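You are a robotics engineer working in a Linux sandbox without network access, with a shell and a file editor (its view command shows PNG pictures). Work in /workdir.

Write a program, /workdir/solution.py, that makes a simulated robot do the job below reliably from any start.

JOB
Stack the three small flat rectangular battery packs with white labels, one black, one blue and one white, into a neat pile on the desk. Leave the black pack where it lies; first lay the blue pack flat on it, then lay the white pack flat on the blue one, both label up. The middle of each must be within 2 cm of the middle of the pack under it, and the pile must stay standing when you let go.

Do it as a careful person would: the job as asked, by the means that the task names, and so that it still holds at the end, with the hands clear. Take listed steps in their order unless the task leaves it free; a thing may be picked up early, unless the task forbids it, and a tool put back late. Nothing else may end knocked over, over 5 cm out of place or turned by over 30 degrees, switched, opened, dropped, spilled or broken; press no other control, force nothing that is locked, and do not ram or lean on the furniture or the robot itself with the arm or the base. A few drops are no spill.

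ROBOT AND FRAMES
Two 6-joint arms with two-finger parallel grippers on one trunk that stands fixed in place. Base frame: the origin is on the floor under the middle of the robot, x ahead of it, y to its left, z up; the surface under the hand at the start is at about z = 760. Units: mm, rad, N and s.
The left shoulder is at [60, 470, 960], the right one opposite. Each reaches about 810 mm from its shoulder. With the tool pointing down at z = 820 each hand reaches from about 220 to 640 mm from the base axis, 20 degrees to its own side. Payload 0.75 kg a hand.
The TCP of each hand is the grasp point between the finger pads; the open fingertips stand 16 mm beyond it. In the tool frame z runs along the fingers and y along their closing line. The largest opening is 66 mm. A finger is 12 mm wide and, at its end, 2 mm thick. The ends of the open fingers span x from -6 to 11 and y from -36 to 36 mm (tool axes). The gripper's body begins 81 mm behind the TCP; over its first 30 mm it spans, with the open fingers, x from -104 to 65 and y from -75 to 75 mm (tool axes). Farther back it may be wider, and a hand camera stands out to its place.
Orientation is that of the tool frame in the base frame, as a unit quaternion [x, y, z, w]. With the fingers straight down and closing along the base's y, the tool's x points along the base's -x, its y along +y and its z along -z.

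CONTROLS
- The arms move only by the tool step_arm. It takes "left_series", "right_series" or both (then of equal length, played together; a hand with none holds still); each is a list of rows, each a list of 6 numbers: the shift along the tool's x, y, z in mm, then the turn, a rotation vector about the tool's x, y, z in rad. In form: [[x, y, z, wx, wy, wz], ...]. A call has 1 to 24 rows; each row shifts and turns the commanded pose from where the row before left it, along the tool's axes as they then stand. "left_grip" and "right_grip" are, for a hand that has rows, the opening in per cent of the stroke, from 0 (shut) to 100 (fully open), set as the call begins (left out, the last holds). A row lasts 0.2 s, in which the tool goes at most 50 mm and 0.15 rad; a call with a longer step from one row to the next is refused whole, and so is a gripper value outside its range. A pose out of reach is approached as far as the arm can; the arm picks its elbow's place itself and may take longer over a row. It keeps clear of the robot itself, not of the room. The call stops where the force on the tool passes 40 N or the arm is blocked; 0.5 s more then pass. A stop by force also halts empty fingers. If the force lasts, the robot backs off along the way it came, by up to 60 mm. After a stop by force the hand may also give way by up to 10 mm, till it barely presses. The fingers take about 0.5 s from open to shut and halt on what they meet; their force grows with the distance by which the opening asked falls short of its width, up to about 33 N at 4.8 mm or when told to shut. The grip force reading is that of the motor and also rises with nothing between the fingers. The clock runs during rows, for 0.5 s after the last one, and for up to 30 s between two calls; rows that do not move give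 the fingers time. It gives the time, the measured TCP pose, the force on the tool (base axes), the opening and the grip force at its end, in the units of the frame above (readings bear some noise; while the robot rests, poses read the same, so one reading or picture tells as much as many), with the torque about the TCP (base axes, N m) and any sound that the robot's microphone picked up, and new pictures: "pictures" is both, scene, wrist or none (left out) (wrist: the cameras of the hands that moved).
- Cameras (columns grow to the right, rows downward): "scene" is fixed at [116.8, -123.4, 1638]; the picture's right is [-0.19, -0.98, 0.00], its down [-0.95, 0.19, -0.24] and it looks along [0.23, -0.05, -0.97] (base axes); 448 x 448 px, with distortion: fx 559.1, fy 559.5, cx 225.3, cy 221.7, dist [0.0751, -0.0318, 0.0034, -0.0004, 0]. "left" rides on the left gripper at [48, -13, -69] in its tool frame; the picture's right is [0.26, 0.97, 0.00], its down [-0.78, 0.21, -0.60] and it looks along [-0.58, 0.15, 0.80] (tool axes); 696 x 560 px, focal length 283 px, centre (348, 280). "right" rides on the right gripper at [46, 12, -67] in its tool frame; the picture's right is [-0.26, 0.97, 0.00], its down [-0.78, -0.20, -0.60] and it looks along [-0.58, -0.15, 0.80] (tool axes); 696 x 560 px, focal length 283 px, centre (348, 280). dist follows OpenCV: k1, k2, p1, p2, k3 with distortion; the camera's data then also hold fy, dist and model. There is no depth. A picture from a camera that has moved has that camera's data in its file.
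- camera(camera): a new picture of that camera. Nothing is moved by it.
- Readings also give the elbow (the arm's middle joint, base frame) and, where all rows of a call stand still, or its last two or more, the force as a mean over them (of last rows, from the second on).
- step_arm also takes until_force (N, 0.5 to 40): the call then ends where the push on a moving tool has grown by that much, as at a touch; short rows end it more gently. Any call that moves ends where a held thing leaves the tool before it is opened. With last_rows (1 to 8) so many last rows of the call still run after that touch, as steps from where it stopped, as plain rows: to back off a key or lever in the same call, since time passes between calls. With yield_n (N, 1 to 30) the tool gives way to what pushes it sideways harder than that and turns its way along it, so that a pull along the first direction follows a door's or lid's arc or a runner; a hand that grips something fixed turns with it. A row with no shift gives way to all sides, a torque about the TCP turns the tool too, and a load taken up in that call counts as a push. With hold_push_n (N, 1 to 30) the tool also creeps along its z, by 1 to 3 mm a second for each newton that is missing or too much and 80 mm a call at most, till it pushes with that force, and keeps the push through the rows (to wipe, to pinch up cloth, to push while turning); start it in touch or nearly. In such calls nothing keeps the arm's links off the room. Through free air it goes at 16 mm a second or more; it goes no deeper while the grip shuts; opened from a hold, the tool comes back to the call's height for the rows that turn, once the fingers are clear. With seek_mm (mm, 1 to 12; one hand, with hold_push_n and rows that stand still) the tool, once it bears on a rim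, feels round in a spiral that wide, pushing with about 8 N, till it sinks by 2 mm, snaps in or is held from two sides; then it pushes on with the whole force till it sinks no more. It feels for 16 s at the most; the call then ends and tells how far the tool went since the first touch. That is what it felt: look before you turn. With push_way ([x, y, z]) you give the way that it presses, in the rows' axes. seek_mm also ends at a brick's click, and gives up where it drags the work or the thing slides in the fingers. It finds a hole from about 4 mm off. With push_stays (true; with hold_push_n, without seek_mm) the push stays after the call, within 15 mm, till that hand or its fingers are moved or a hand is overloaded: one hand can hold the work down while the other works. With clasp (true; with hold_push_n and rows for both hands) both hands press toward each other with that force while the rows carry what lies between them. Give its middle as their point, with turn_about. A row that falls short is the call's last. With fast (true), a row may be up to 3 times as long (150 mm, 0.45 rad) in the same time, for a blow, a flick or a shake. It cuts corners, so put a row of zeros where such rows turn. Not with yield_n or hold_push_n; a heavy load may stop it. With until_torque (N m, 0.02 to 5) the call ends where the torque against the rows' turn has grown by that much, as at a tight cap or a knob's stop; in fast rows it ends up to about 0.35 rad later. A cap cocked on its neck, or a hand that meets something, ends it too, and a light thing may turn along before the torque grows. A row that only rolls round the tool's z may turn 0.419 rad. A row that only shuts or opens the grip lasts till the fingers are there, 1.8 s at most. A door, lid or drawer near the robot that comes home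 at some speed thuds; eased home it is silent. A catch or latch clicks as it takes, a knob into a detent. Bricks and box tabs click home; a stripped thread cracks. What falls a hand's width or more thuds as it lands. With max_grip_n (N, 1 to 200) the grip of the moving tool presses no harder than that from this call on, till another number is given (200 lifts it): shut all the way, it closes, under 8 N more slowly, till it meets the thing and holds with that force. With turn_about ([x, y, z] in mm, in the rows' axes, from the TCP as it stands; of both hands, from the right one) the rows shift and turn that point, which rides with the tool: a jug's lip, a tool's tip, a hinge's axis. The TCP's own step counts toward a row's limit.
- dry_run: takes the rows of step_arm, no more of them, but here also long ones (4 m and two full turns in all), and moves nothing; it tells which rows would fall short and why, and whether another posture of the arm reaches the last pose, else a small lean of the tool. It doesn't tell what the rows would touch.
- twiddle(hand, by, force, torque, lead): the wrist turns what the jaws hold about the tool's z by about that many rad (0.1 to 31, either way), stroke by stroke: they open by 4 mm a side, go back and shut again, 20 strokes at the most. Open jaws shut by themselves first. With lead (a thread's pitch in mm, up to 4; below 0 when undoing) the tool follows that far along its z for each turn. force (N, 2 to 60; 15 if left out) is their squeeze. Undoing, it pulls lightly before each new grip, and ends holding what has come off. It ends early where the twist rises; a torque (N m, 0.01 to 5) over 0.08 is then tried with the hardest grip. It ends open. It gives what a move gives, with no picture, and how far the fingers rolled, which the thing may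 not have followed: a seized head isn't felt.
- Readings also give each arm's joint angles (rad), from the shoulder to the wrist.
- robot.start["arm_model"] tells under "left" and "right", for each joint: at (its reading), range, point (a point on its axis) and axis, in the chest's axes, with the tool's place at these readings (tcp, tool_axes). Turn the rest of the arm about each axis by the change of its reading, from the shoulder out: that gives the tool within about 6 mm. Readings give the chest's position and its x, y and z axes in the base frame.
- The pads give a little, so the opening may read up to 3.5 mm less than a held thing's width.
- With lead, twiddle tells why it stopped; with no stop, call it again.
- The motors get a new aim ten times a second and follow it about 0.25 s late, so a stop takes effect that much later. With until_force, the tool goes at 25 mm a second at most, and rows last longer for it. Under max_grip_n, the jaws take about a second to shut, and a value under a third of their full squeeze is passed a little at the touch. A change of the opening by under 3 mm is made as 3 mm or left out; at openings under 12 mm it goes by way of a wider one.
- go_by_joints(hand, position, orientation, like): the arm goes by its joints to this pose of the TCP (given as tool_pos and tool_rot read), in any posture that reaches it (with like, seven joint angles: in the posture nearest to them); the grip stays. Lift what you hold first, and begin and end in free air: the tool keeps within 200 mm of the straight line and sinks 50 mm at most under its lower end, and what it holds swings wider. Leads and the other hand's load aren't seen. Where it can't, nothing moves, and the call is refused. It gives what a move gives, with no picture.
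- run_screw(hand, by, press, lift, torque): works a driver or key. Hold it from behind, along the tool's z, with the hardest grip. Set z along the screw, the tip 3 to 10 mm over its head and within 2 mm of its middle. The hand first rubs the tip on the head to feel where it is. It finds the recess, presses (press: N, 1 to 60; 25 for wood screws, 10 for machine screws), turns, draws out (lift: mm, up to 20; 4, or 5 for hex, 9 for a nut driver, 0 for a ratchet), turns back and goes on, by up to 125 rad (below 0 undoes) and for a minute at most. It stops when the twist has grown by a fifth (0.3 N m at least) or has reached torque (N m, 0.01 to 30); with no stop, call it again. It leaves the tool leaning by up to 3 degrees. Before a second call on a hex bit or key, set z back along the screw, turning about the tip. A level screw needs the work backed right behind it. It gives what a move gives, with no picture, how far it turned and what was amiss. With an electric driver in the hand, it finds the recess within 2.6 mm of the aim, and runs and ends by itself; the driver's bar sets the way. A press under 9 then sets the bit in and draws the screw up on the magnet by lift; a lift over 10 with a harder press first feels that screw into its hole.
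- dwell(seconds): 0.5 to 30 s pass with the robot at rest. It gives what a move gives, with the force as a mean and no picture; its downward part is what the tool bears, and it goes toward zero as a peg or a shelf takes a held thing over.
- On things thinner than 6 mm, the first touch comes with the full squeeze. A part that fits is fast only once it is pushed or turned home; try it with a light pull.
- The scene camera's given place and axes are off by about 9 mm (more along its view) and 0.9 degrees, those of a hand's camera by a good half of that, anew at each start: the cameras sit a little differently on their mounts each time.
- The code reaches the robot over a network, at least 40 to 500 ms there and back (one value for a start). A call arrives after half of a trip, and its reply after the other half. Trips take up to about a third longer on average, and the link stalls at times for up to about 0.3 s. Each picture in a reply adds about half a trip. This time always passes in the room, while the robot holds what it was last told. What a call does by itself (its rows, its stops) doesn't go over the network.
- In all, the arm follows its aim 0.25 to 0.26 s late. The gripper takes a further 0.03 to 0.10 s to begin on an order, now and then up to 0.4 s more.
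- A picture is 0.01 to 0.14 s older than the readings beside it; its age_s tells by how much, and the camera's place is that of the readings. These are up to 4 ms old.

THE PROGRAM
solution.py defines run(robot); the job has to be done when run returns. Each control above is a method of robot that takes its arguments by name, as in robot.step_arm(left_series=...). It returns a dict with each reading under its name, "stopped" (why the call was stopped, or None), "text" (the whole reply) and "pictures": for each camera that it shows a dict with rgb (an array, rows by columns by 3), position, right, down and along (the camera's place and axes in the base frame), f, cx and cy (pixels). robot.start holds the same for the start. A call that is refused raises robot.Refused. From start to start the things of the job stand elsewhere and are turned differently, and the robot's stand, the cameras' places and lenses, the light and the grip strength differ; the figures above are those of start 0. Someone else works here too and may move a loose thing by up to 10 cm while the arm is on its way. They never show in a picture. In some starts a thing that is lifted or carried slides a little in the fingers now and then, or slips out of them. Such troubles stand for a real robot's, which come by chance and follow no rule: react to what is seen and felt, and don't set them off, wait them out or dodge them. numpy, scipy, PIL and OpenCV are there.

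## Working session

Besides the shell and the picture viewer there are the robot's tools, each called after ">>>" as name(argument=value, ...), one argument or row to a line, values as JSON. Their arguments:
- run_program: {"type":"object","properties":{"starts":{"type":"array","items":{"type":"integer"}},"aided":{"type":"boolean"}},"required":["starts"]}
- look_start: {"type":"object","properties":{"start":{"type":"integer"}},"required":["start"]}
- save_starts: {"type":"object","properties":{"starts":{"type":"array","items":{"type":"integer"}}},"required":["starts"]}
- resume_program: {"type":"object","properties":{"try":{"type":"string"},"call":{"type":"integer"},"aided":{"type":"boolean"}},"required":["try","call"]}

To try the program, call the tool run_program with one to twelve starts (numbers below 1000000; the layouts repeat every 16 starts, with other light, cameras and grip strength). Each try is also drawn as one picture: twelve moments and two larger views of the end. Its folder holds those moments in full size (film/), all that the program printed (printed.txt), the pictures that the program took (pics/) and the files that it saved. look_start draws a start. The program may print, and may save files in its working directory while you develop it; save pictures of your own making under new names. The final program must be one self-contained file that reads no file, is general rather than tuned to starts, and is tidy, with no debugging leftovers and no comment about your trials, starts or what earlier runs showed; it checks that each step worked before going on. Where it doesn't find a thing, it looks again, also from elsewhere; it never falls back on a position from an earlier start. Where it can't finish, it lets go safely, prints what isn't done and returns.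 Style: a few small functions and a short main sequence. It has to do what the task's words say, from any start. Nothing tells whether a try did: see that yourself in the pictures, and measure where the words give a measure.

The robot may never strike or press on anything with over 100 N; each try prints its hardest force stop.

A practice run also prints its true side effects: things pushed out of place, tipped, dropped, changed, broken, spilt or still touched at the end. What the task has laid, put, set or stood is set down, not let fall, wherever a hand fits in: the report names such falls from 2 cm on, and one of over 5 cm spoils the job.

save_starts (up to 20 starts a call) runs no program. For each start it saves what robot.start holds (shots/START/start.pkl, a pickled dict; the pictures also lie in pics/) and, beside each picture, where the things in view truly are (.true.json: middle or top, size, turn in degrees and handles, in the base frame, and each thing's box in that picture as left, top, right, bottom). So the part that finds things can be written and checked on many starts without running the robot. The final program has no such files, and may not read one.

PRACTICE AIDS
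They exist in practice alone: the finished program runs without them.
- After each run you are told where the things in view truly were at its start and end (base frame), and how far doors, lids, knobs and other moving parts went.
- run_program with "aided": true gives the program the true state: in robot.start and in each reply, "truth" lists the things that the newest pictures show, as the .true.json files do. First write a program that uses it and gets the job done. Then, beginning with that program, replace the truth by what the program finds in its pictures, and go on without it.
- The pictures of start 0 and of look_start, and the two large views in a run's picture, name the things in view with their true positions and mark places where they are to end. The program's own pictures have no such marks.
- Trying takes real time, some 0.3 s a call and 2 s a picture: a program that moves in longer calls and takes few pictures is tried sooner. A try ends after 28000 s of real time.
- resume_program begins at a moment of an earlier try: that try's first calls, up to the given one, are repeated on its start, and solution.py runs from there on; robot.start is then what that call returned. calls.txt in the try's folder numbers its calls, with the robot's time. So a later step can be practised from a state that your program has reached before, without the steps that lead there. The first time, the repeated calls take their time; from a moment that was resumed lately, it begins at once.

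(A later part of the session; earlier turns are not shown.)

>>> run_program(
  starts=[0,3,12],
  aided=true,
)

```text
start 0: the program ran to its end; ended at 77 s after 41 calls; force stops 0; side effects: none; picture: runs/003_start0/film.png
truly, at the start (base frame, mm): blue cell pack middle [354.0, -5.0, 765.0], turned -70.0 degrees; black cell pack middle [370.0, -114.0, 765.0], turned 30.0 degrees; white cell pack middle [453.0, -217.0, 765.0], turned -120.0 degrees; cleaning cloth middle [608.0, -452.0, 761.0], its own corners [[526.0, -373.0, 761.0], [529.0, -530.0, 761.0], [686.0, -530.0, 761.0], [683.0, -372.0, 761.0]], 100% lying open; soldering iron middle [655.0, -280.0, 798.0], turned 90.0 degrees; black precision screwdriver middle [647.0, 163.0, 769.0], turned 161.0 degrees; green thumbstick board middle [640.0, -95.0, 772.0], turned -85.0 degrees; silicone heat mat middle [638.0, -88.0, 761.0], turned -88.0 degrees; soldering iron cord middle [621.0, -218.0, 766.0]; foam swab middle [662.0, 25.0, 763.0], turned -8.0 degrees; soldering iron stand middle [672.0, -280.0, 782.0], turned -90.0 degrees; used thumb cap middle [720.0, -425.0, 770.0], turned -90.0 degrees; used thumb cap middle [730.0, -380.0, 770.0], turned -90.0 degrees; white direction pad middle [730.0, -485.0, 764.0], turned -70.0 degrees; grey-faced rumble motor middle [689.0, 218.0, 772.0], turned -86.0 degrees; pouch battery middle [697.0, 245.0, 773.0], turned -62.0 degrees
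truly, at the end (base frame, mm): blue cell pack middle [354.0, -5.0, 765.0], turned -70.0 degrees; black cell pack middle [370.0, -114.0, 765.0], turned 30.0 degrees; white cell pack middle [453.0, -217.0, 765.0], turned -120.0 degrees; soldering iron middle [655.0, -280.0, 798.0], turned 90.0 degrees; cleaning cloth middle [608.0, -452.0, 761.0], its own corners [[526.0, -373.0, 761.0], [529.0, -530.0, 761.0], [686.0, -530.0, 761.0], [683.0, -372.0, 761.0]], 100% lying open; soldering iron cord middle [621.0, -218.0, 766.0]; soldering iron stand middle [672.0, -280.0, 782.0], turned -90.0 degrees; black precision screwdriver middle [647.0, 163.0, 769.0], turned 161.0 degrees
truly, parts that move: soldering temperature dial turns from 0 (shut) to 250 (open) degrees: 130 at the start, 130 to 130 on the way, 130 at the end; soldering station switch slides from 0 (shut) to 10 (open) mm: 0 at the start, 0 to 0 on the way, 0 at the end
-7.2 -17.4  -7.4   8.2  -7.9  -7.7] hi [ 0.6  7.6  8.  15.5  1.8 -2.1] F [-14.1, -9.6, -2.0] w 66.0 None
r white    t 56.6 d [ -7.7  15.9 -48.7] err [ 0.6 -0.3  0.2] rot [ 0.2  0.4 -0.4] lo [ -7.2 -17.4  -7.4   6.9 -13.9  -6.7] hi [ 5.2  4.9 13.4  6.9  1.8 -2.1] F [2.5, 1.2, 5.9] w 66.0 None
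r white    t 59.3 d [  5.7 -28.6 -20.2] err [-0.1 -2.4 -2.3] rot [0.2 0.2 0.1] lo [ -0.9 -17.4  -7.4   1.8  -6.5  -6.7] hi [5.2 4.9 6.  6.9 1.8 8.4] F [4.8, 3.3, 4.2] w 66.0 None
r white    t 61.3 d [ 13.4  33.4 -12.7] err [0.9 0.8 2.1] rot [-0.1 -0.2  0.2] lo [ -0.9 -17.4  -1.4   6.5  -6.5  -8.3] hi [ 3.2  6.   6.   6.9 -3.6  8.4] F [-13.6, -9.7, 1.0] w 66.0 None
r white    t 62.6 d [-10.9 -18.1 -17.1] err [-1.9 -0.9 -6.4] rot [-0.5  0.8  0.3] lo [ -1.2 -32.8  -1.4   6.  -10.2  -3.6] hi [ 3.2  6.   9.2  6.  -3.6  8.4] F [15.0, 10.1, -5.6] w 66.0 None
r white    t 64.0 d [ 3.7 -0.5  9.1] err [-1.1 -0.6 -0.7] rot [-0.3  0.2  0. ] lo [ -2.  -34.   -2.    6.  -10.2  -5.6] hi [ 3.2  6.   9.2  8.1 -7.9  8.4] F [-1.2, -0.1, -9.4] w 66.0 None
r white    t 65.3 d [-0.6  3.5 -4.8] err [0.5 0.4 0.3] rot [ 0.1 -0.1 -0.5] lo [ -2.  -34.   -2.    6.   -9.4  -5.6] hi [ 3.   6.   9.2  8.3 -7.9 -0.8] F [-8.5, -5.6, 4.4] w 66.0 None
r white    t 66.7 d [ 0.1 -1.6 -0.5] err [-1.1 -0.3 -1.8] rot [-0.1  0.2 -0.1] lo [ -2.7 -34.   -2.    6.   -9.4  -7.8] hi [ 3.   6.   6.9  8.3 -7.9 -0.8] F [-1.7, 0.4, 3.9] w 66.0 None
r white    t 68.0 d [-0.8 -0.   6.4] err [2.2 0.3 0.9] rot [ 0.2 -0.4 -0.3] lo [ -2.7 -33.6  -2.    6.   -9.4 -10.7] hi [ 3.   6.   9.7  8.5 -3.1 -0.8] F [10.9, 8.0, -7.7] w 66.0 None
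r white    t 69.4 d [-1.  -0.3 57.5] err [ 0.2 -0.1  0.4] rot [ 0.1 -0.2  0.2] lo [ -2.7 -31.   -5.1   6.   -9.4  -7.7] hi [ 3.   6.   9.7  8.7  1.4 -0.8] F [-0.9, -0.4, -8.8] w 66.0 None
r grip     t 70.9 d [0. 0. 0.] err [-0.1  0.1  0.9] rot [0. 0. 0.] lo [ -2.7 -31.   -5.1   6.   -9.4  -8. ] hi [ 3.   6.   9.7  8.7  1.4 -0.8] F [-0.7, -0.2, -7.7] w 46.0 None
r grip     t 72.7 d [0. 0. 0.] err [0.5 0.2 0.7] rot [ 0.2 -0.   0. ] lo [ -2.7 -31.   -5.1   6.   -9.4  -8. ] hi [ 3.   6.   9.7  8.7  1.4 -0.8] F [2.4, 1.5, -6.1] w 26.0 None
r grip     t 74.3 d [0. 0. 0.] err [ 0.3 -0.1  0.7] rot [-0.1 -0.1 -0. ] lo [ -2.7 -31.   -5.1   6.   -9.4  -8. ] hi [ 3.   6.   9.7  8.8  1.4 -0.8] F [4.3, 2.0, -6.1] w 6.0 None
r park     t 77.1 d [-153.9 -113.1   87.3] err [-1.4  0.8  2.6] rot [ 0.5 -0.7  0.3] lo [ -7.1 -15.4  -5.1   6.   -9.4  -8. ] hi [3.  6.  3.5 8.8 6.4 1.1] F [11.8, 7.7, -1.5] w 66.0 None

start 3: the program ran to its end; ended at 72 s after 41 calls; force stops 0; side effects: none; picture: runs/003_start3/film.png
truly, at the start (base frame, mm): blue cell pack middle [366.0, 119.0, 765.0], turned -70.0 degrees; black cell pack middle [402.0, -142.0, 765.0], turned 34.0 degrees; white cell pack middle [324.0, -178.0, 765.0], turned -120.0 degrees; soldering iron cord middle [621.0, -268.0, 766.0]; soldering iron middle [655.0, -330.0, 798.0], turned 90.0 degrees; green thumbstick board middle [640.0, -145.0, 772.0], turned -85.0 degrees; silicone heat mat middle [638.0, -138.0, 761.0], turned -88.0 degrees; black precision screwdriver middle [647.0, 113.0, 769.0], turned 161.0 degrees; soldering iron stand middle [672.0, -330.0, 782.0], turned -90.0 degrees; soldering temperature dial middle [733.0, -200.0, 780.0], turned to 130.0 degrees (shut 0.0, open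 250.0); foam swab middle [662.0, -25.0, 763.0], turned -8.0 degrees; soldering station switch middle [765.0, -215.0, 833.0], slid to 0.0 (shut 0.0, open 10.0); grey-faced rumble motor middle [689.0, 168.0, 772.0], turned -86.0 degrees; cleaning cloth middle [608.0, -502.0, 761.0], its own corners [[526.0, -423.0, 761.0], [529.0, -580.0, 761.0], [686.0, -580.0, 761.0], [683.0, -422.0, 761.0]], 100% lying open
truly, at the end (base frame, mm): blue cell pack middle [366.0, 119.0, 765.0], turned -70.0 degrees; black cell pack middle [402.0, -142.0, 765.0], turned 34.0 degrees; white cell pack middle [324.0, -178.0, 765.0], turned -120.0 degrees; soldering iron middle [655.0, -330.0, 798.0], turned 90.0 degrees; soldering iron cord middle [621.0, -268.0, 766.0]; cleaning cloth middle [608.0, -502.0, 761.0], its own corners [[526.0, -423.0, 761.0], [529.0, -580.0, 761.0], [686.0, -580.0, 761.0], [683.0, -422.0, 761.0]], 100% lying open; soldering iron stand middle [672.0, -330.0, 782.0], turned -90.0 degrees; green thumbstick board middle [640.0, -145.0, 772.0], turned -85.0 degrees; silicone heat mat middle [638.0, -138.0, 761.0], turned -88.0 degrees
truly, parts that move: soldering temperature dial turns from 0 (shut) to 250 (open) degrees: 130 at the start, 130 to 130 on the way, 130 at the end; soldering station switch slides from 0 (shut) to 10 (open) mm: 0 at the start, 0 to 0 on the way, 0 at the end; inner thumbstick turns from 0 (shut) to 22 (open) degrees: 0 at the start, 0 to 0 on the way, 0 at the end; outer thumbstick turns from 0 (shut) to 22 (open) degrees: 0 at the start, 0 to 0 on the way, 0 at the end; right trigger turns from 0 (shut) to 18 (open) degrees: -0 at the start, -0 to -0 on the way, -0 at the end
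10.3  -3.2   4.2  -8.3   1.3] hi [ 6.4 12.1  6.   4.2  2.3 10.5] F [-9.0, -10.6, -0.7] w 66.0 None
r white    t 53.0 d [-10.5  16.8 -52.3] err [ 0.5  1.2 -1.2] rot [ 0.2 -0.3  0.1] lo [  0.4 -10.3  -3.2   4.2   0.8  -1.7] hi [ 4.3  9.5  5.2  7.5  2.3 10.5] F [2.4, 2.2, 4.3] w 66.0 None
r white    t 55.7 d [  5.8 -30.1 -18.8] err [-2.6 -0.7 -3.1] rot [-0.4  0.6 -0.5] lo [ -1.8 -17.7  -3.2   3.7  -2.8  -1.7] hi [4.3 9.5 3.9 3.7 2.3 2.1] F [8.1, 10.7, -3.8] w 66.0 None
r white    t 57.6 d [ 15.9  31.7 -11.9] err [ 0.5  1.3 -0.1] rot [-0.3 -0.  -0.2] lo [ -1.8 -17.7   5.5   7.7  -4.4  -9.6] hi [ 1.6  4.5  5.5  7.7 -4.4  2.1] F [-8.4, -10.2, 1.2] w 66.0 None
r white    t 58.9 d [-10.5 -18.6 -14.9] err [-0.1  2.1 -2.4] rot [-0.2  0.3  0. ] lo [ -4.6 -29.5   5.5   5.2  -8.8 -10.6] hi [ 1.6  4.5 15.9  5.2 -4.4  2.1] F [8.5, 12.3, -7.1] w 66.0 None
r white    t 60.1 d [ 1.9 -3.5  5.1] err [ 0.3 -1.2  1. ] rot [0.1 0.1 0. ] lo [ -1.  -25.2   5.5   2.5  -8.8  -5.1] hi [ 1.6  4.5 12.8  5.2 -4.4  2.1] F [8.9, 10.1, -6.9] w 66.0 None
r white    t 61.4 d [-2.   4.1 -6.5] err [-0.9 -0.7  1.1] rot [ 0.  -0.3  0. ] lo [ -1.  -25.2  -1.8   6.9  -5.   -5.1] hi [-0.5 11.1 12.8  6.9 -4.4 -3.1] F [-5.6, -7.2, 5.6] w 66.0 None
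r white    t 62.6 d [ 1.5 -0.5 -1.3] err [-0.1  0.5 -0.7] rot [ 0.1 -0.1  0.1] lo [ -2.4 -25.2  -2.5   6.9  -5.   -5.4] hi [-0.5  9.8 12.8  7.8 -0.5 -3.1] F [-10.0, -8.5, 2.3] w 66.0 None
r white    t 63.9 d [-1.8 -0.8  5.3] err [-0.2 -1.4 -1.3] rot [-0.2  0.3 -0.3] lo [ -2.4 -28.3  -2.5   5.2  -5.   -5.4] hi [ 0.6  9.8 12.3  7.8 -2.6 -2.8] F [9.0, 9.8, -8.2] w 66.0 None
r white    t 65.2 d [ 1.4  1.4 59.7] err [0.2 0.3 2.5] rot [ 0.5 -0.5  0. ] lo [ -2.4 -17.8  -9.1   5.1  -5.   -5.4] hi [ 0.6  9.8 12.3  7.8  6.2 -2.8] F [0.0, 0.1, -9.0] w 66.0 None
r grip     t 66.6 d [0. 0. 0.] err [ 0.3 -0.6  0.8] rot [-0.2 -0.1 -0. ] lo [ -2.4 -17.8  -9.1   5.1  -5.   -8.3] hi [ 0.6  9.8 12.3  9.7  6.2 -2.8] F [1.4, 0.2, -9.0] w 46.0 None
r grip     t 67.9 d [0. 0. 0.] err [0.  0.4 0.5] rot [0.2 0.1 0. ] lo [ -2.4 -17.8  -9.1   5.1  -5.   -8.3] hi [ 1.5  9.8 12.3  5.1  6.2 -2.8] F [2.8, 4.5, -5.7] w 26.0 None
r grip     t 69.4 d [0. 0. 0.] err [0.5 0.2 1.4] rot [-0.2  0.   0.1] lo [ -2.4 -17.8  -9.1   5.1  -6.   -8.3] hi [ 1.5  9.8 12.3  6.6  6.2 -2.8] F [3.1, 2.7, -5.7] w 6.0 None
r park     t 72.1 d [ -25.  -152.3   84.8] err [-2.8 -0.7 -1.1] rot [0.3 0.6 0.3] lo [  2.1 -14.   -9.1  -4.4  -6.   -8.3] hi [ 2.1  9.8  4.4 -4.4  4.5 12. ] F [11.5, 8.1, -1.9] w 66.0 None

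start 12: the program ran to its end; ended at 87 s after 41 calls; force stops 0; side effects: none; picture: runs/003_start12/film.png
truly, at the start (base frame, mm): blue cell pack middle [373.0, 82.0, 765.0], turned -70.0 degrees; black cell pack middle [438.0, 150.0, 765.0], turned -176.0 degrees; white cell pack middle [397.0, -116.0, 765.0], turned -120.0 degrees; soldering iron middle [555.0, -130.0, 798.0], turned 90.0 degrees; soldering iron cord middle [521.0, -68.0, 766.0]; black precision screwdriver middle [547.0, 313.0, 769.0], turned 161.0 degrees; soldering iron stand middle [572.0, -130.0, 782.0], turned -90.0 degrees; green thumbstick board middle [540.0, 55.0, 772.0], turned -85.0 degrees; silicone heat mat middle [538.0, 62.0, 761.0], turned -88.0 degrees; grey-faced rumble motor middle [589.0, 368.0, 772.0], turned -86.0 degrees; red battery lead middle [614.0, 362.0, 794.0]; cleaning cloth middle [508.0, -302.0, 761.0], its own corners [[426.0, -223.0, 761.0], [429.0, -380.0, 761.0], [586.0, -380.0, 761.0], [583.0, -222.0, 761.0]], 100% lying open; foam swab middle [563.0, 175.0, 763.0], turned -8.0 degrees; pouch battery middle [597.0, 395.0, 773.0], turned -62.0 degrees; right trigger middle [663.0, 323.0, 800.0], turned to -0.0 degrees (shut 0.0, open 18.0); work mat middle [603.0, 397.0, 761.0], turned -90.0 degrees
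truly, at the end (base frame, mm): blue cell pack middle [373.0, 82.0, 765.0], turned -70.0 degrees; black cell pack middle [438.0, 150.0, 765.0], turned -176.0 degrees; white cell pack middle [397.0, -116.0, 765.0], turned -120.0 degrees; cleaning cloth middle [508.0, -302.0, 761.0], its own corners [[426.0, -223.0, 761.0], [429.0, -380.0, 761.0], [586.0, -380.0, 761.0], [583.0, -222.0, 761.0]], 100% lying open; black precision screwdriver middle [547.0, 313.0, 769.0], turned 161.0 degrees; soldering iron middle [555.0, -130.0, 798.0], turned 90.0 degrees; pouch battery middle [597.0, 395.0, 773.0], turned -62.0 degrees; work mat middle [603.0, 397.0, 761.0], turned -90.0 degrees; silver-faced rumble motor middle [611.0, 418.0, 772.0], turned -94.0 degrees; used thumb cap middle [620.0, -275.0, 770.0], turned -90.0 degrees; foam swab middle [563.0, 175.0, 763.0], turned -8.0 degrees; white direction pad middle [630.0, -335.0, 764.0], turned -70.0 degrees; opened game controller middle [641.0, 379.0, 792.0], turned -107.0 degrees; soldering iron stand middle [572.0, -130.0, 782.0], turned -90.0 degrees; used thumb cap middle [630.0, -230.0, 770.0], turned -90.0 degrees; soldering iron cord middle [521.0, -68.0, 766.0]
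truly, parts that move: right trigger turns from 0 (shut) to 18 (open) degrees: -0 at the start, -0 to -0 on the way, -0 at the end; soldering temperature dial turns from 0 (shut) to 250 (open) degrees: 130 at the start, 130 to 130 on the way, 130 at the end; soldering station switch slides from 0 (shut) to 10 (open) mm: 0 at the start, 0 to 0 on the way, 0 at the end; bath start key slides from 0 (shut) to 2 (open) mm: -0 at the start, -0 to -0 on the way, -0 at the end; right bumper button slides from 0 (shut) to 1 (open) mm: -0 at the start, -0 to -0 on the way, -0 at the end; outer thumbstick turns from 0 (shut) to 22 (open) degrees: 0 at the start, 0 to 0 on the way, 0 at the end
3.1 -16.9  -4.6   0.    0.1] hi [ 5.9 17.8  3.8 -4.6 11.3  7. ] F [-11.3, -13.4, -2.2] w 66.1 None
r white    t 63.5 d [ -9.1  19.4 -53.8] err [-1.5 -0.2 -1.3] rot [-0.2  0.1  0.2] lo [  1.9 -13.1 -16.9  -4.6  -0.1   0.6] hi [ 3.3 16.9  0.7 -2.8 11.3  7. ] F [1.5, 1.2, 5.1] w 66.1 None
r white    t 66.5 d [  7.8 -28.7 -18.7] err [-2.9  1.1 -5.3] rot [-0.4  0.2  0.1] lo [ -5.  -23.4 -16.9  -4.6   3.6   0.3] hi [ 3.3 16.9 -0.9 -0.3 11.3  0.3] F [13.0, 14.9, -5.2] w 66.1 None
r white    t 68.8 d [16.2 29.9 -9.7] err [0.2 1.  1.3] rot [-0.  -0.2 -0.5] lo [ -5.  -23.4 -12.5  -4.6   3.6 -11.8] hi [ 1.3 17.1 -0.9  2.5  7.9  0.3] F [-13.5, -14.6, 2.5] w 66.1 None
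r white    t 70.4 d [-10.2 -18.3 -16.3] err [ 0.4 -0.2 -0.2] rot [-0.1  0.4  0.3] lo [ -2.6 -27.2 -12.5  -4.6  -4.3  -2.8] hi [ 1.3 17.1  5.6 -1.7  7.9  0.3] F [12.4, 15.2, -5.2] w 66.1 None
r white    t 72.1 d [ 1.4 -1.2  2.9] err [ 0.3  0.3 -0.1] rot [ 0.1 -0.2  0.3] lo [ -3.  -26.3 -12.5  -3.3   0.7  -2.8] hi [ 1.3 17.1  3.5 -1.7  7.9  3.8] F [12.8, 15.2, -5.8] w 66.1 None
r white    t 73.8 d [-2.   2.6 -5.4] err [ 1.1 -0.   0.5] rot [ 0.1 -0.2  0.1] lo [ -3.  -26.3 -12.5  -3.3   3.6  -2.8] hi [ 2.5 18.   3.5 -1.7  7.9  6. ] F [-7.7, -8.2, 3.6] w 66.1 None
r white    t 75.4 d [-0.5 -1.2 -0.7] err [-1.  -0.4 -1.9] rot [-0.2  0.   0.1] lo [ -3.  -26.3 -12.5  -3.3   3.6  -2.8] hi [ 2.5 18.  -0.1 -0.4  7.9  6. ] F [2.6, 2.0, 4.3] w 66.1 None
r white    t 77.1 d [-0.9  0.1  6.5] err [0.7 0.  1.1] rot [ 0.   0.  -0.3] lo [ -3.  -25.9 -12.5  -3.3   3.6  -2.8] hi [ 2.5 18.   3.4 -0.4  4.   2.1] F [13.1, 11.9, -8.1] w 66.1 None
r white    t 78.8 d [ 0.5  0.  57.3] err [-0.1  1.1  0.8] rot [ 0.2 -0.3  0.1] lo [ -3.  -23.5 -13.9  -3.3   3.6  -4.2] hi [ 2.5 18.   3.4  1.5  8.8  2.1] F [-0.8, -1.3, -8.5] w 66.1 None
r grip     t 80.6 d [0. 0. 0.] err [0.1 0.  1.5] rot [0. 0. 0.] lo [ -3.  -23.5 -13.9  -3.3   3.6  -4.2] hi [ 2.5 18.   3.4  1.5  4.8  2.1] F [0.6, -0.9, -8.1] w 45.8 None
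r grip     t 82.5 d [0. 0. 0.] err [0.3 0.7 0.7] rot [ 0.2 -0.1  0. ] lo [ -3.  -23.5 -13.9  -3.3   3.6  -4.2] hi [ 2.5 18.   3.4  1.5  7.8  2.1] F [0.3, 0.3, -5.5] w 25.9 None
r grip     t 84.1 d [0. 0. 0.] err [0.4 0.  0.9] rot [0. 0. 0.] lo [ -3.  -23.5 -13.9  -3.3   3.6  -4.2] hi [ 2.5 18.   3.4  1.5  7.8  2.1] F [6.8, 6.2, -5.7] w 5.9 None
r park     t 87.2 d [ -97.7 -215.8   86.1] err [-0.7 -0.1  4.2] rot [ 0.6 -0.5 -0.1] lo [ -0.6  -7.9 -13.9  -3.6   3.6  -4.2] hi [ 2.5 18.   2.9 -3.6  4.6  4.3] F [11.2, 8.0, -0.5] w 65.5 None
```

```bash
cd /workdir; cat > dev/sheet.py <<'E'
import sys,glob,cv2,numpy as np,os
run=sys.argv[1]; pat=sys.argv[2] if len(sys.argv)>2 else '*_[lr]*.png'; sc=float(sys.argv[3]) if len(sys.argv)>3 else .33
fs=sorted(glob.glob(f'/workdir/runs/{run}/pics/{pat}'))
if len(sys.argv)>4: fs=fs[int(sys.argv[4]):int(sys.argv[5])]
W,H=int(696*sc),int(560*sc); n=max(1,1400//W); ims=[]
for f in fs:
    im=cv2.resize(cv2.imread(f),(W,H),interpolation=cv2.INTER_AREA); cv2.putText(im,os.path.basename(f)[:-4],(3,14),0,.45,(0,255,0),1); ims.append(im)
while len(ims)%n: ims.append(np.zeros((H,W,3),np.uint8))
cv2.imwrite('/tmp/f.png',np.vstack([np.hstack(ims[i:i+n]) for i in range(0,len(ims),n)]))
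E
python3 dev/sheet.py 003_start12
```

```text
(no output)
```

View /tmp/f.png

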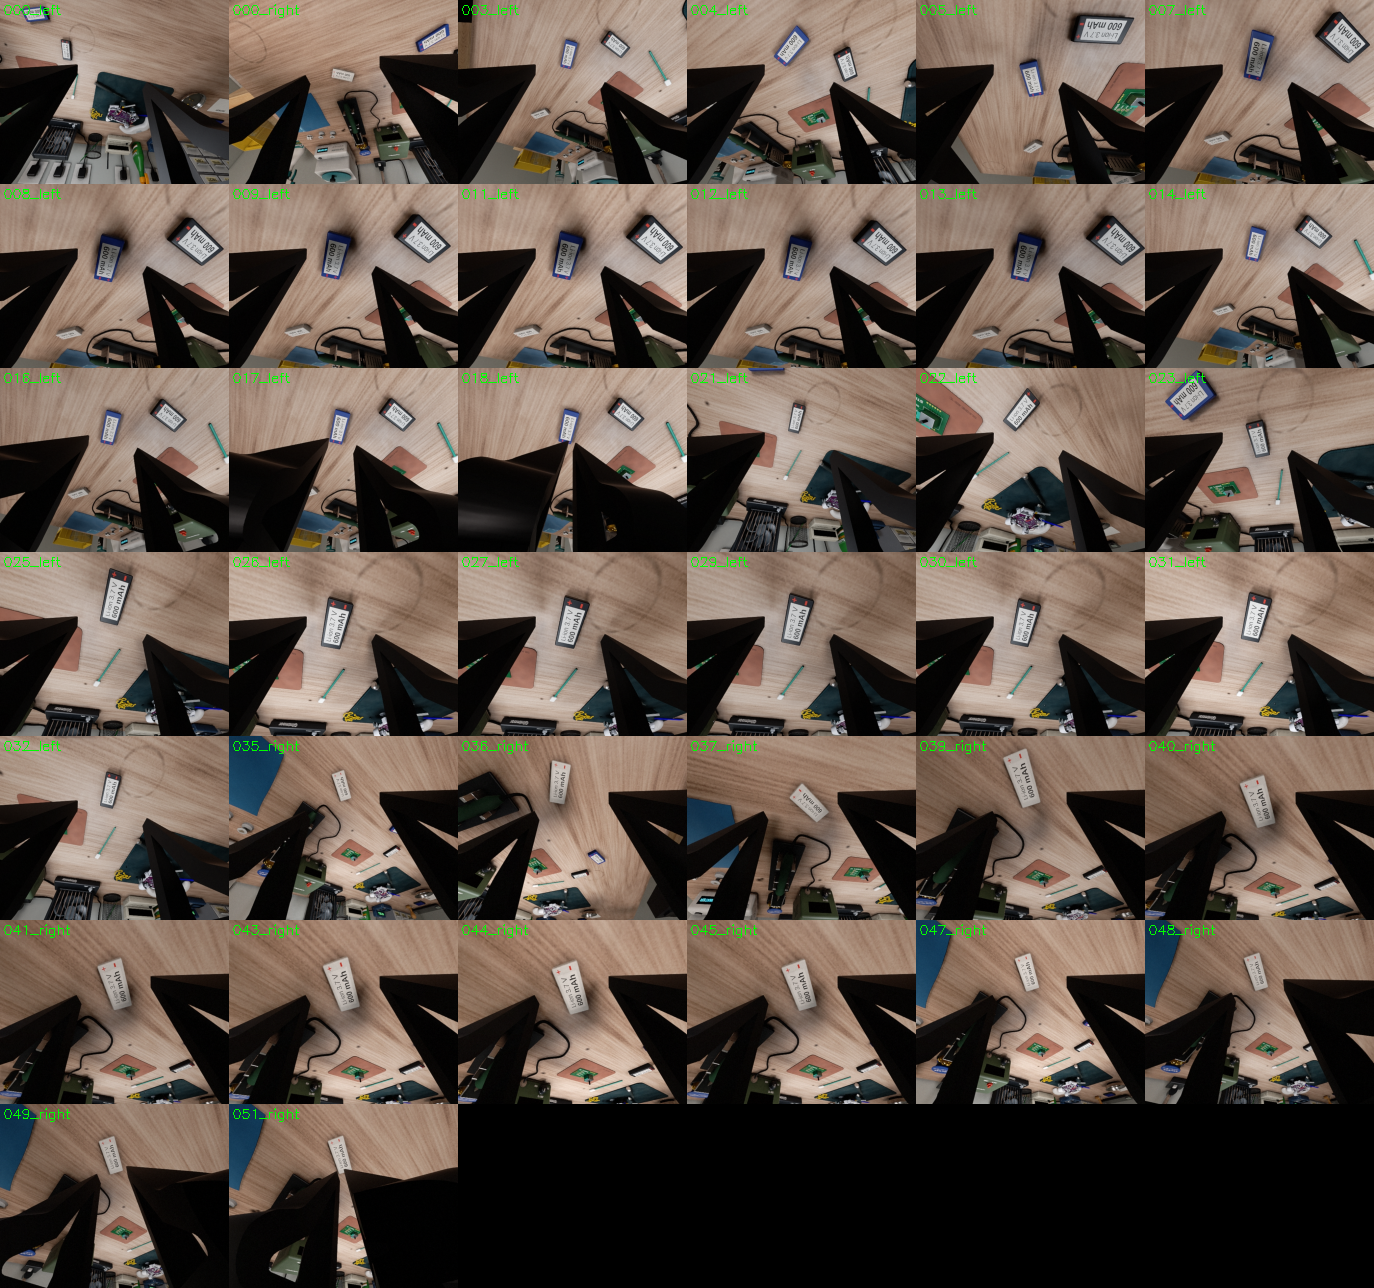

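```bash
cd /workdir; cat > dev/tmpl.py <<'E'
import sys; sys.path.insert(0,'/workdir/dev')
import numpy as np, cv2, pickle, glob
from kin import *
from scipy.optimize import least_squares
K=np.array([[282.9,0,348],[0,282.9,280],[0,0,1]])
im=cv2.imread('runs/002_start0/pics/071_left.png')[:,:,::-1]
c=(np.array([(594,343),(458,847),(214,805),(293,276)])+.5)/5-.5+[250,130]
for W in (38,39,40,41,42):
  for Hh in (17,18,19,20):
    obj=np.array([[-W/2,Hh/2,0],[W/2,Hh/2,0],[W/2,-Hh/2,0],[-W/2,-Hh/2,0]])
    ok,rv,tv=cv2.solvePnP(obj,c,K,None,flags=cv2.SOLVEPNP_IPPE); rv,tv=cv2.solvePnPRefineLM(obj,c,K,None,rv,tv)
    e=cv2.projectPoints(obj,rv,tv,K,None)[0][:,0]-c
    print(W,Hh,np.abs(e).max().round(2),tv.ravel(),cv2.Rodrigues(rv)[0][:,2])
W,Hh=40,18
Hm=cv2.getPerspectiveTransform(np.float32([[-W/2,-Hh/2],[W/2,-Hh/2],[W/2,Hh/2],[-W/2,Hh/2]])*16+np.float32([512,256]),np.float32(c))
o=cv2.warpPerspective(im,Hm,(1024,512),flags=cv2.WARP_INVERSE_MAP|cv2.INTER_CUBIC)
cv2.imwrite('/tmp/f.png',o[:,:,::-1])
E
python3 dev/tmpl.py
```

```text
38 17 0.63 [-6.75 -9.52 88.92] [-0.   0.6 -0.8]
38 18 0.14 [ -6.97 -10.26  92.85] [ 0.02  0.54 -0.84]
38 19 0.99 [ -7.15 -11.01  96.52] [ 0.05  0.47 -0.88]
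38 20 1.94 [ -7.28 -11.69  99.66] [ 0.1   0.39 -0.91]
39 17 0.96 [-6.82 -9.44 89.46] [-0.01  0.63 -0.78]
39 18 0.22 [ -7.05 -10.18  93.45] [ 0.01  0.57 -0.82]
39 19 0.57 [ -7.25 -10.93  97.27] [ 0.04  0.5  -0.86]
39 20 1.45 [ -7.42 -11.65 100.72] [ 0.07  0.43 -0.9 ]
40 17 1.27 [-6.89 -9.37 89.98] [-0.02  0.65 -0.76]
40 18 0.56 [ -7.12 -10.1   94.02] [ 0.   0.6 -0.8]
40 19 0.18 [ -7.34 -10.84  97.94] [ 0.02  0.54 -0.84]
40 20 0.99 [ -7.53 -11.59 101.6 ] [ 0.05  0.47 -0.88]
41 17 1.55 [-6.96 -9.3  90.49] [-0.03  0.67 -0.74]
41 18 0.87 [ -7.2  -10.02  94.56] [-0.01  0.62 -0.78]
41 19 0.17 [ -7.43 -10.76  98.55] [ 0.01  0.56 -0.83]
41 20 0.59 [ -7.63 -11.51 102.36] [ 0.04  0.5  -0.86]
42 17 1.83 [-7.02 -9.23 91.  ] [-0.03  0.69 -0.73]
42 18 1.17 [-7.27 -9.94 95.09] [-0.02  0.64 -0.77]
42 19 0.49 [ -7.5  -10.68  99.12] [ 0.    0.59 -0.81]
42 20 0.22 [ -7.72 -11.42 103.03] [ 0.03  0.53 -0.85]
```

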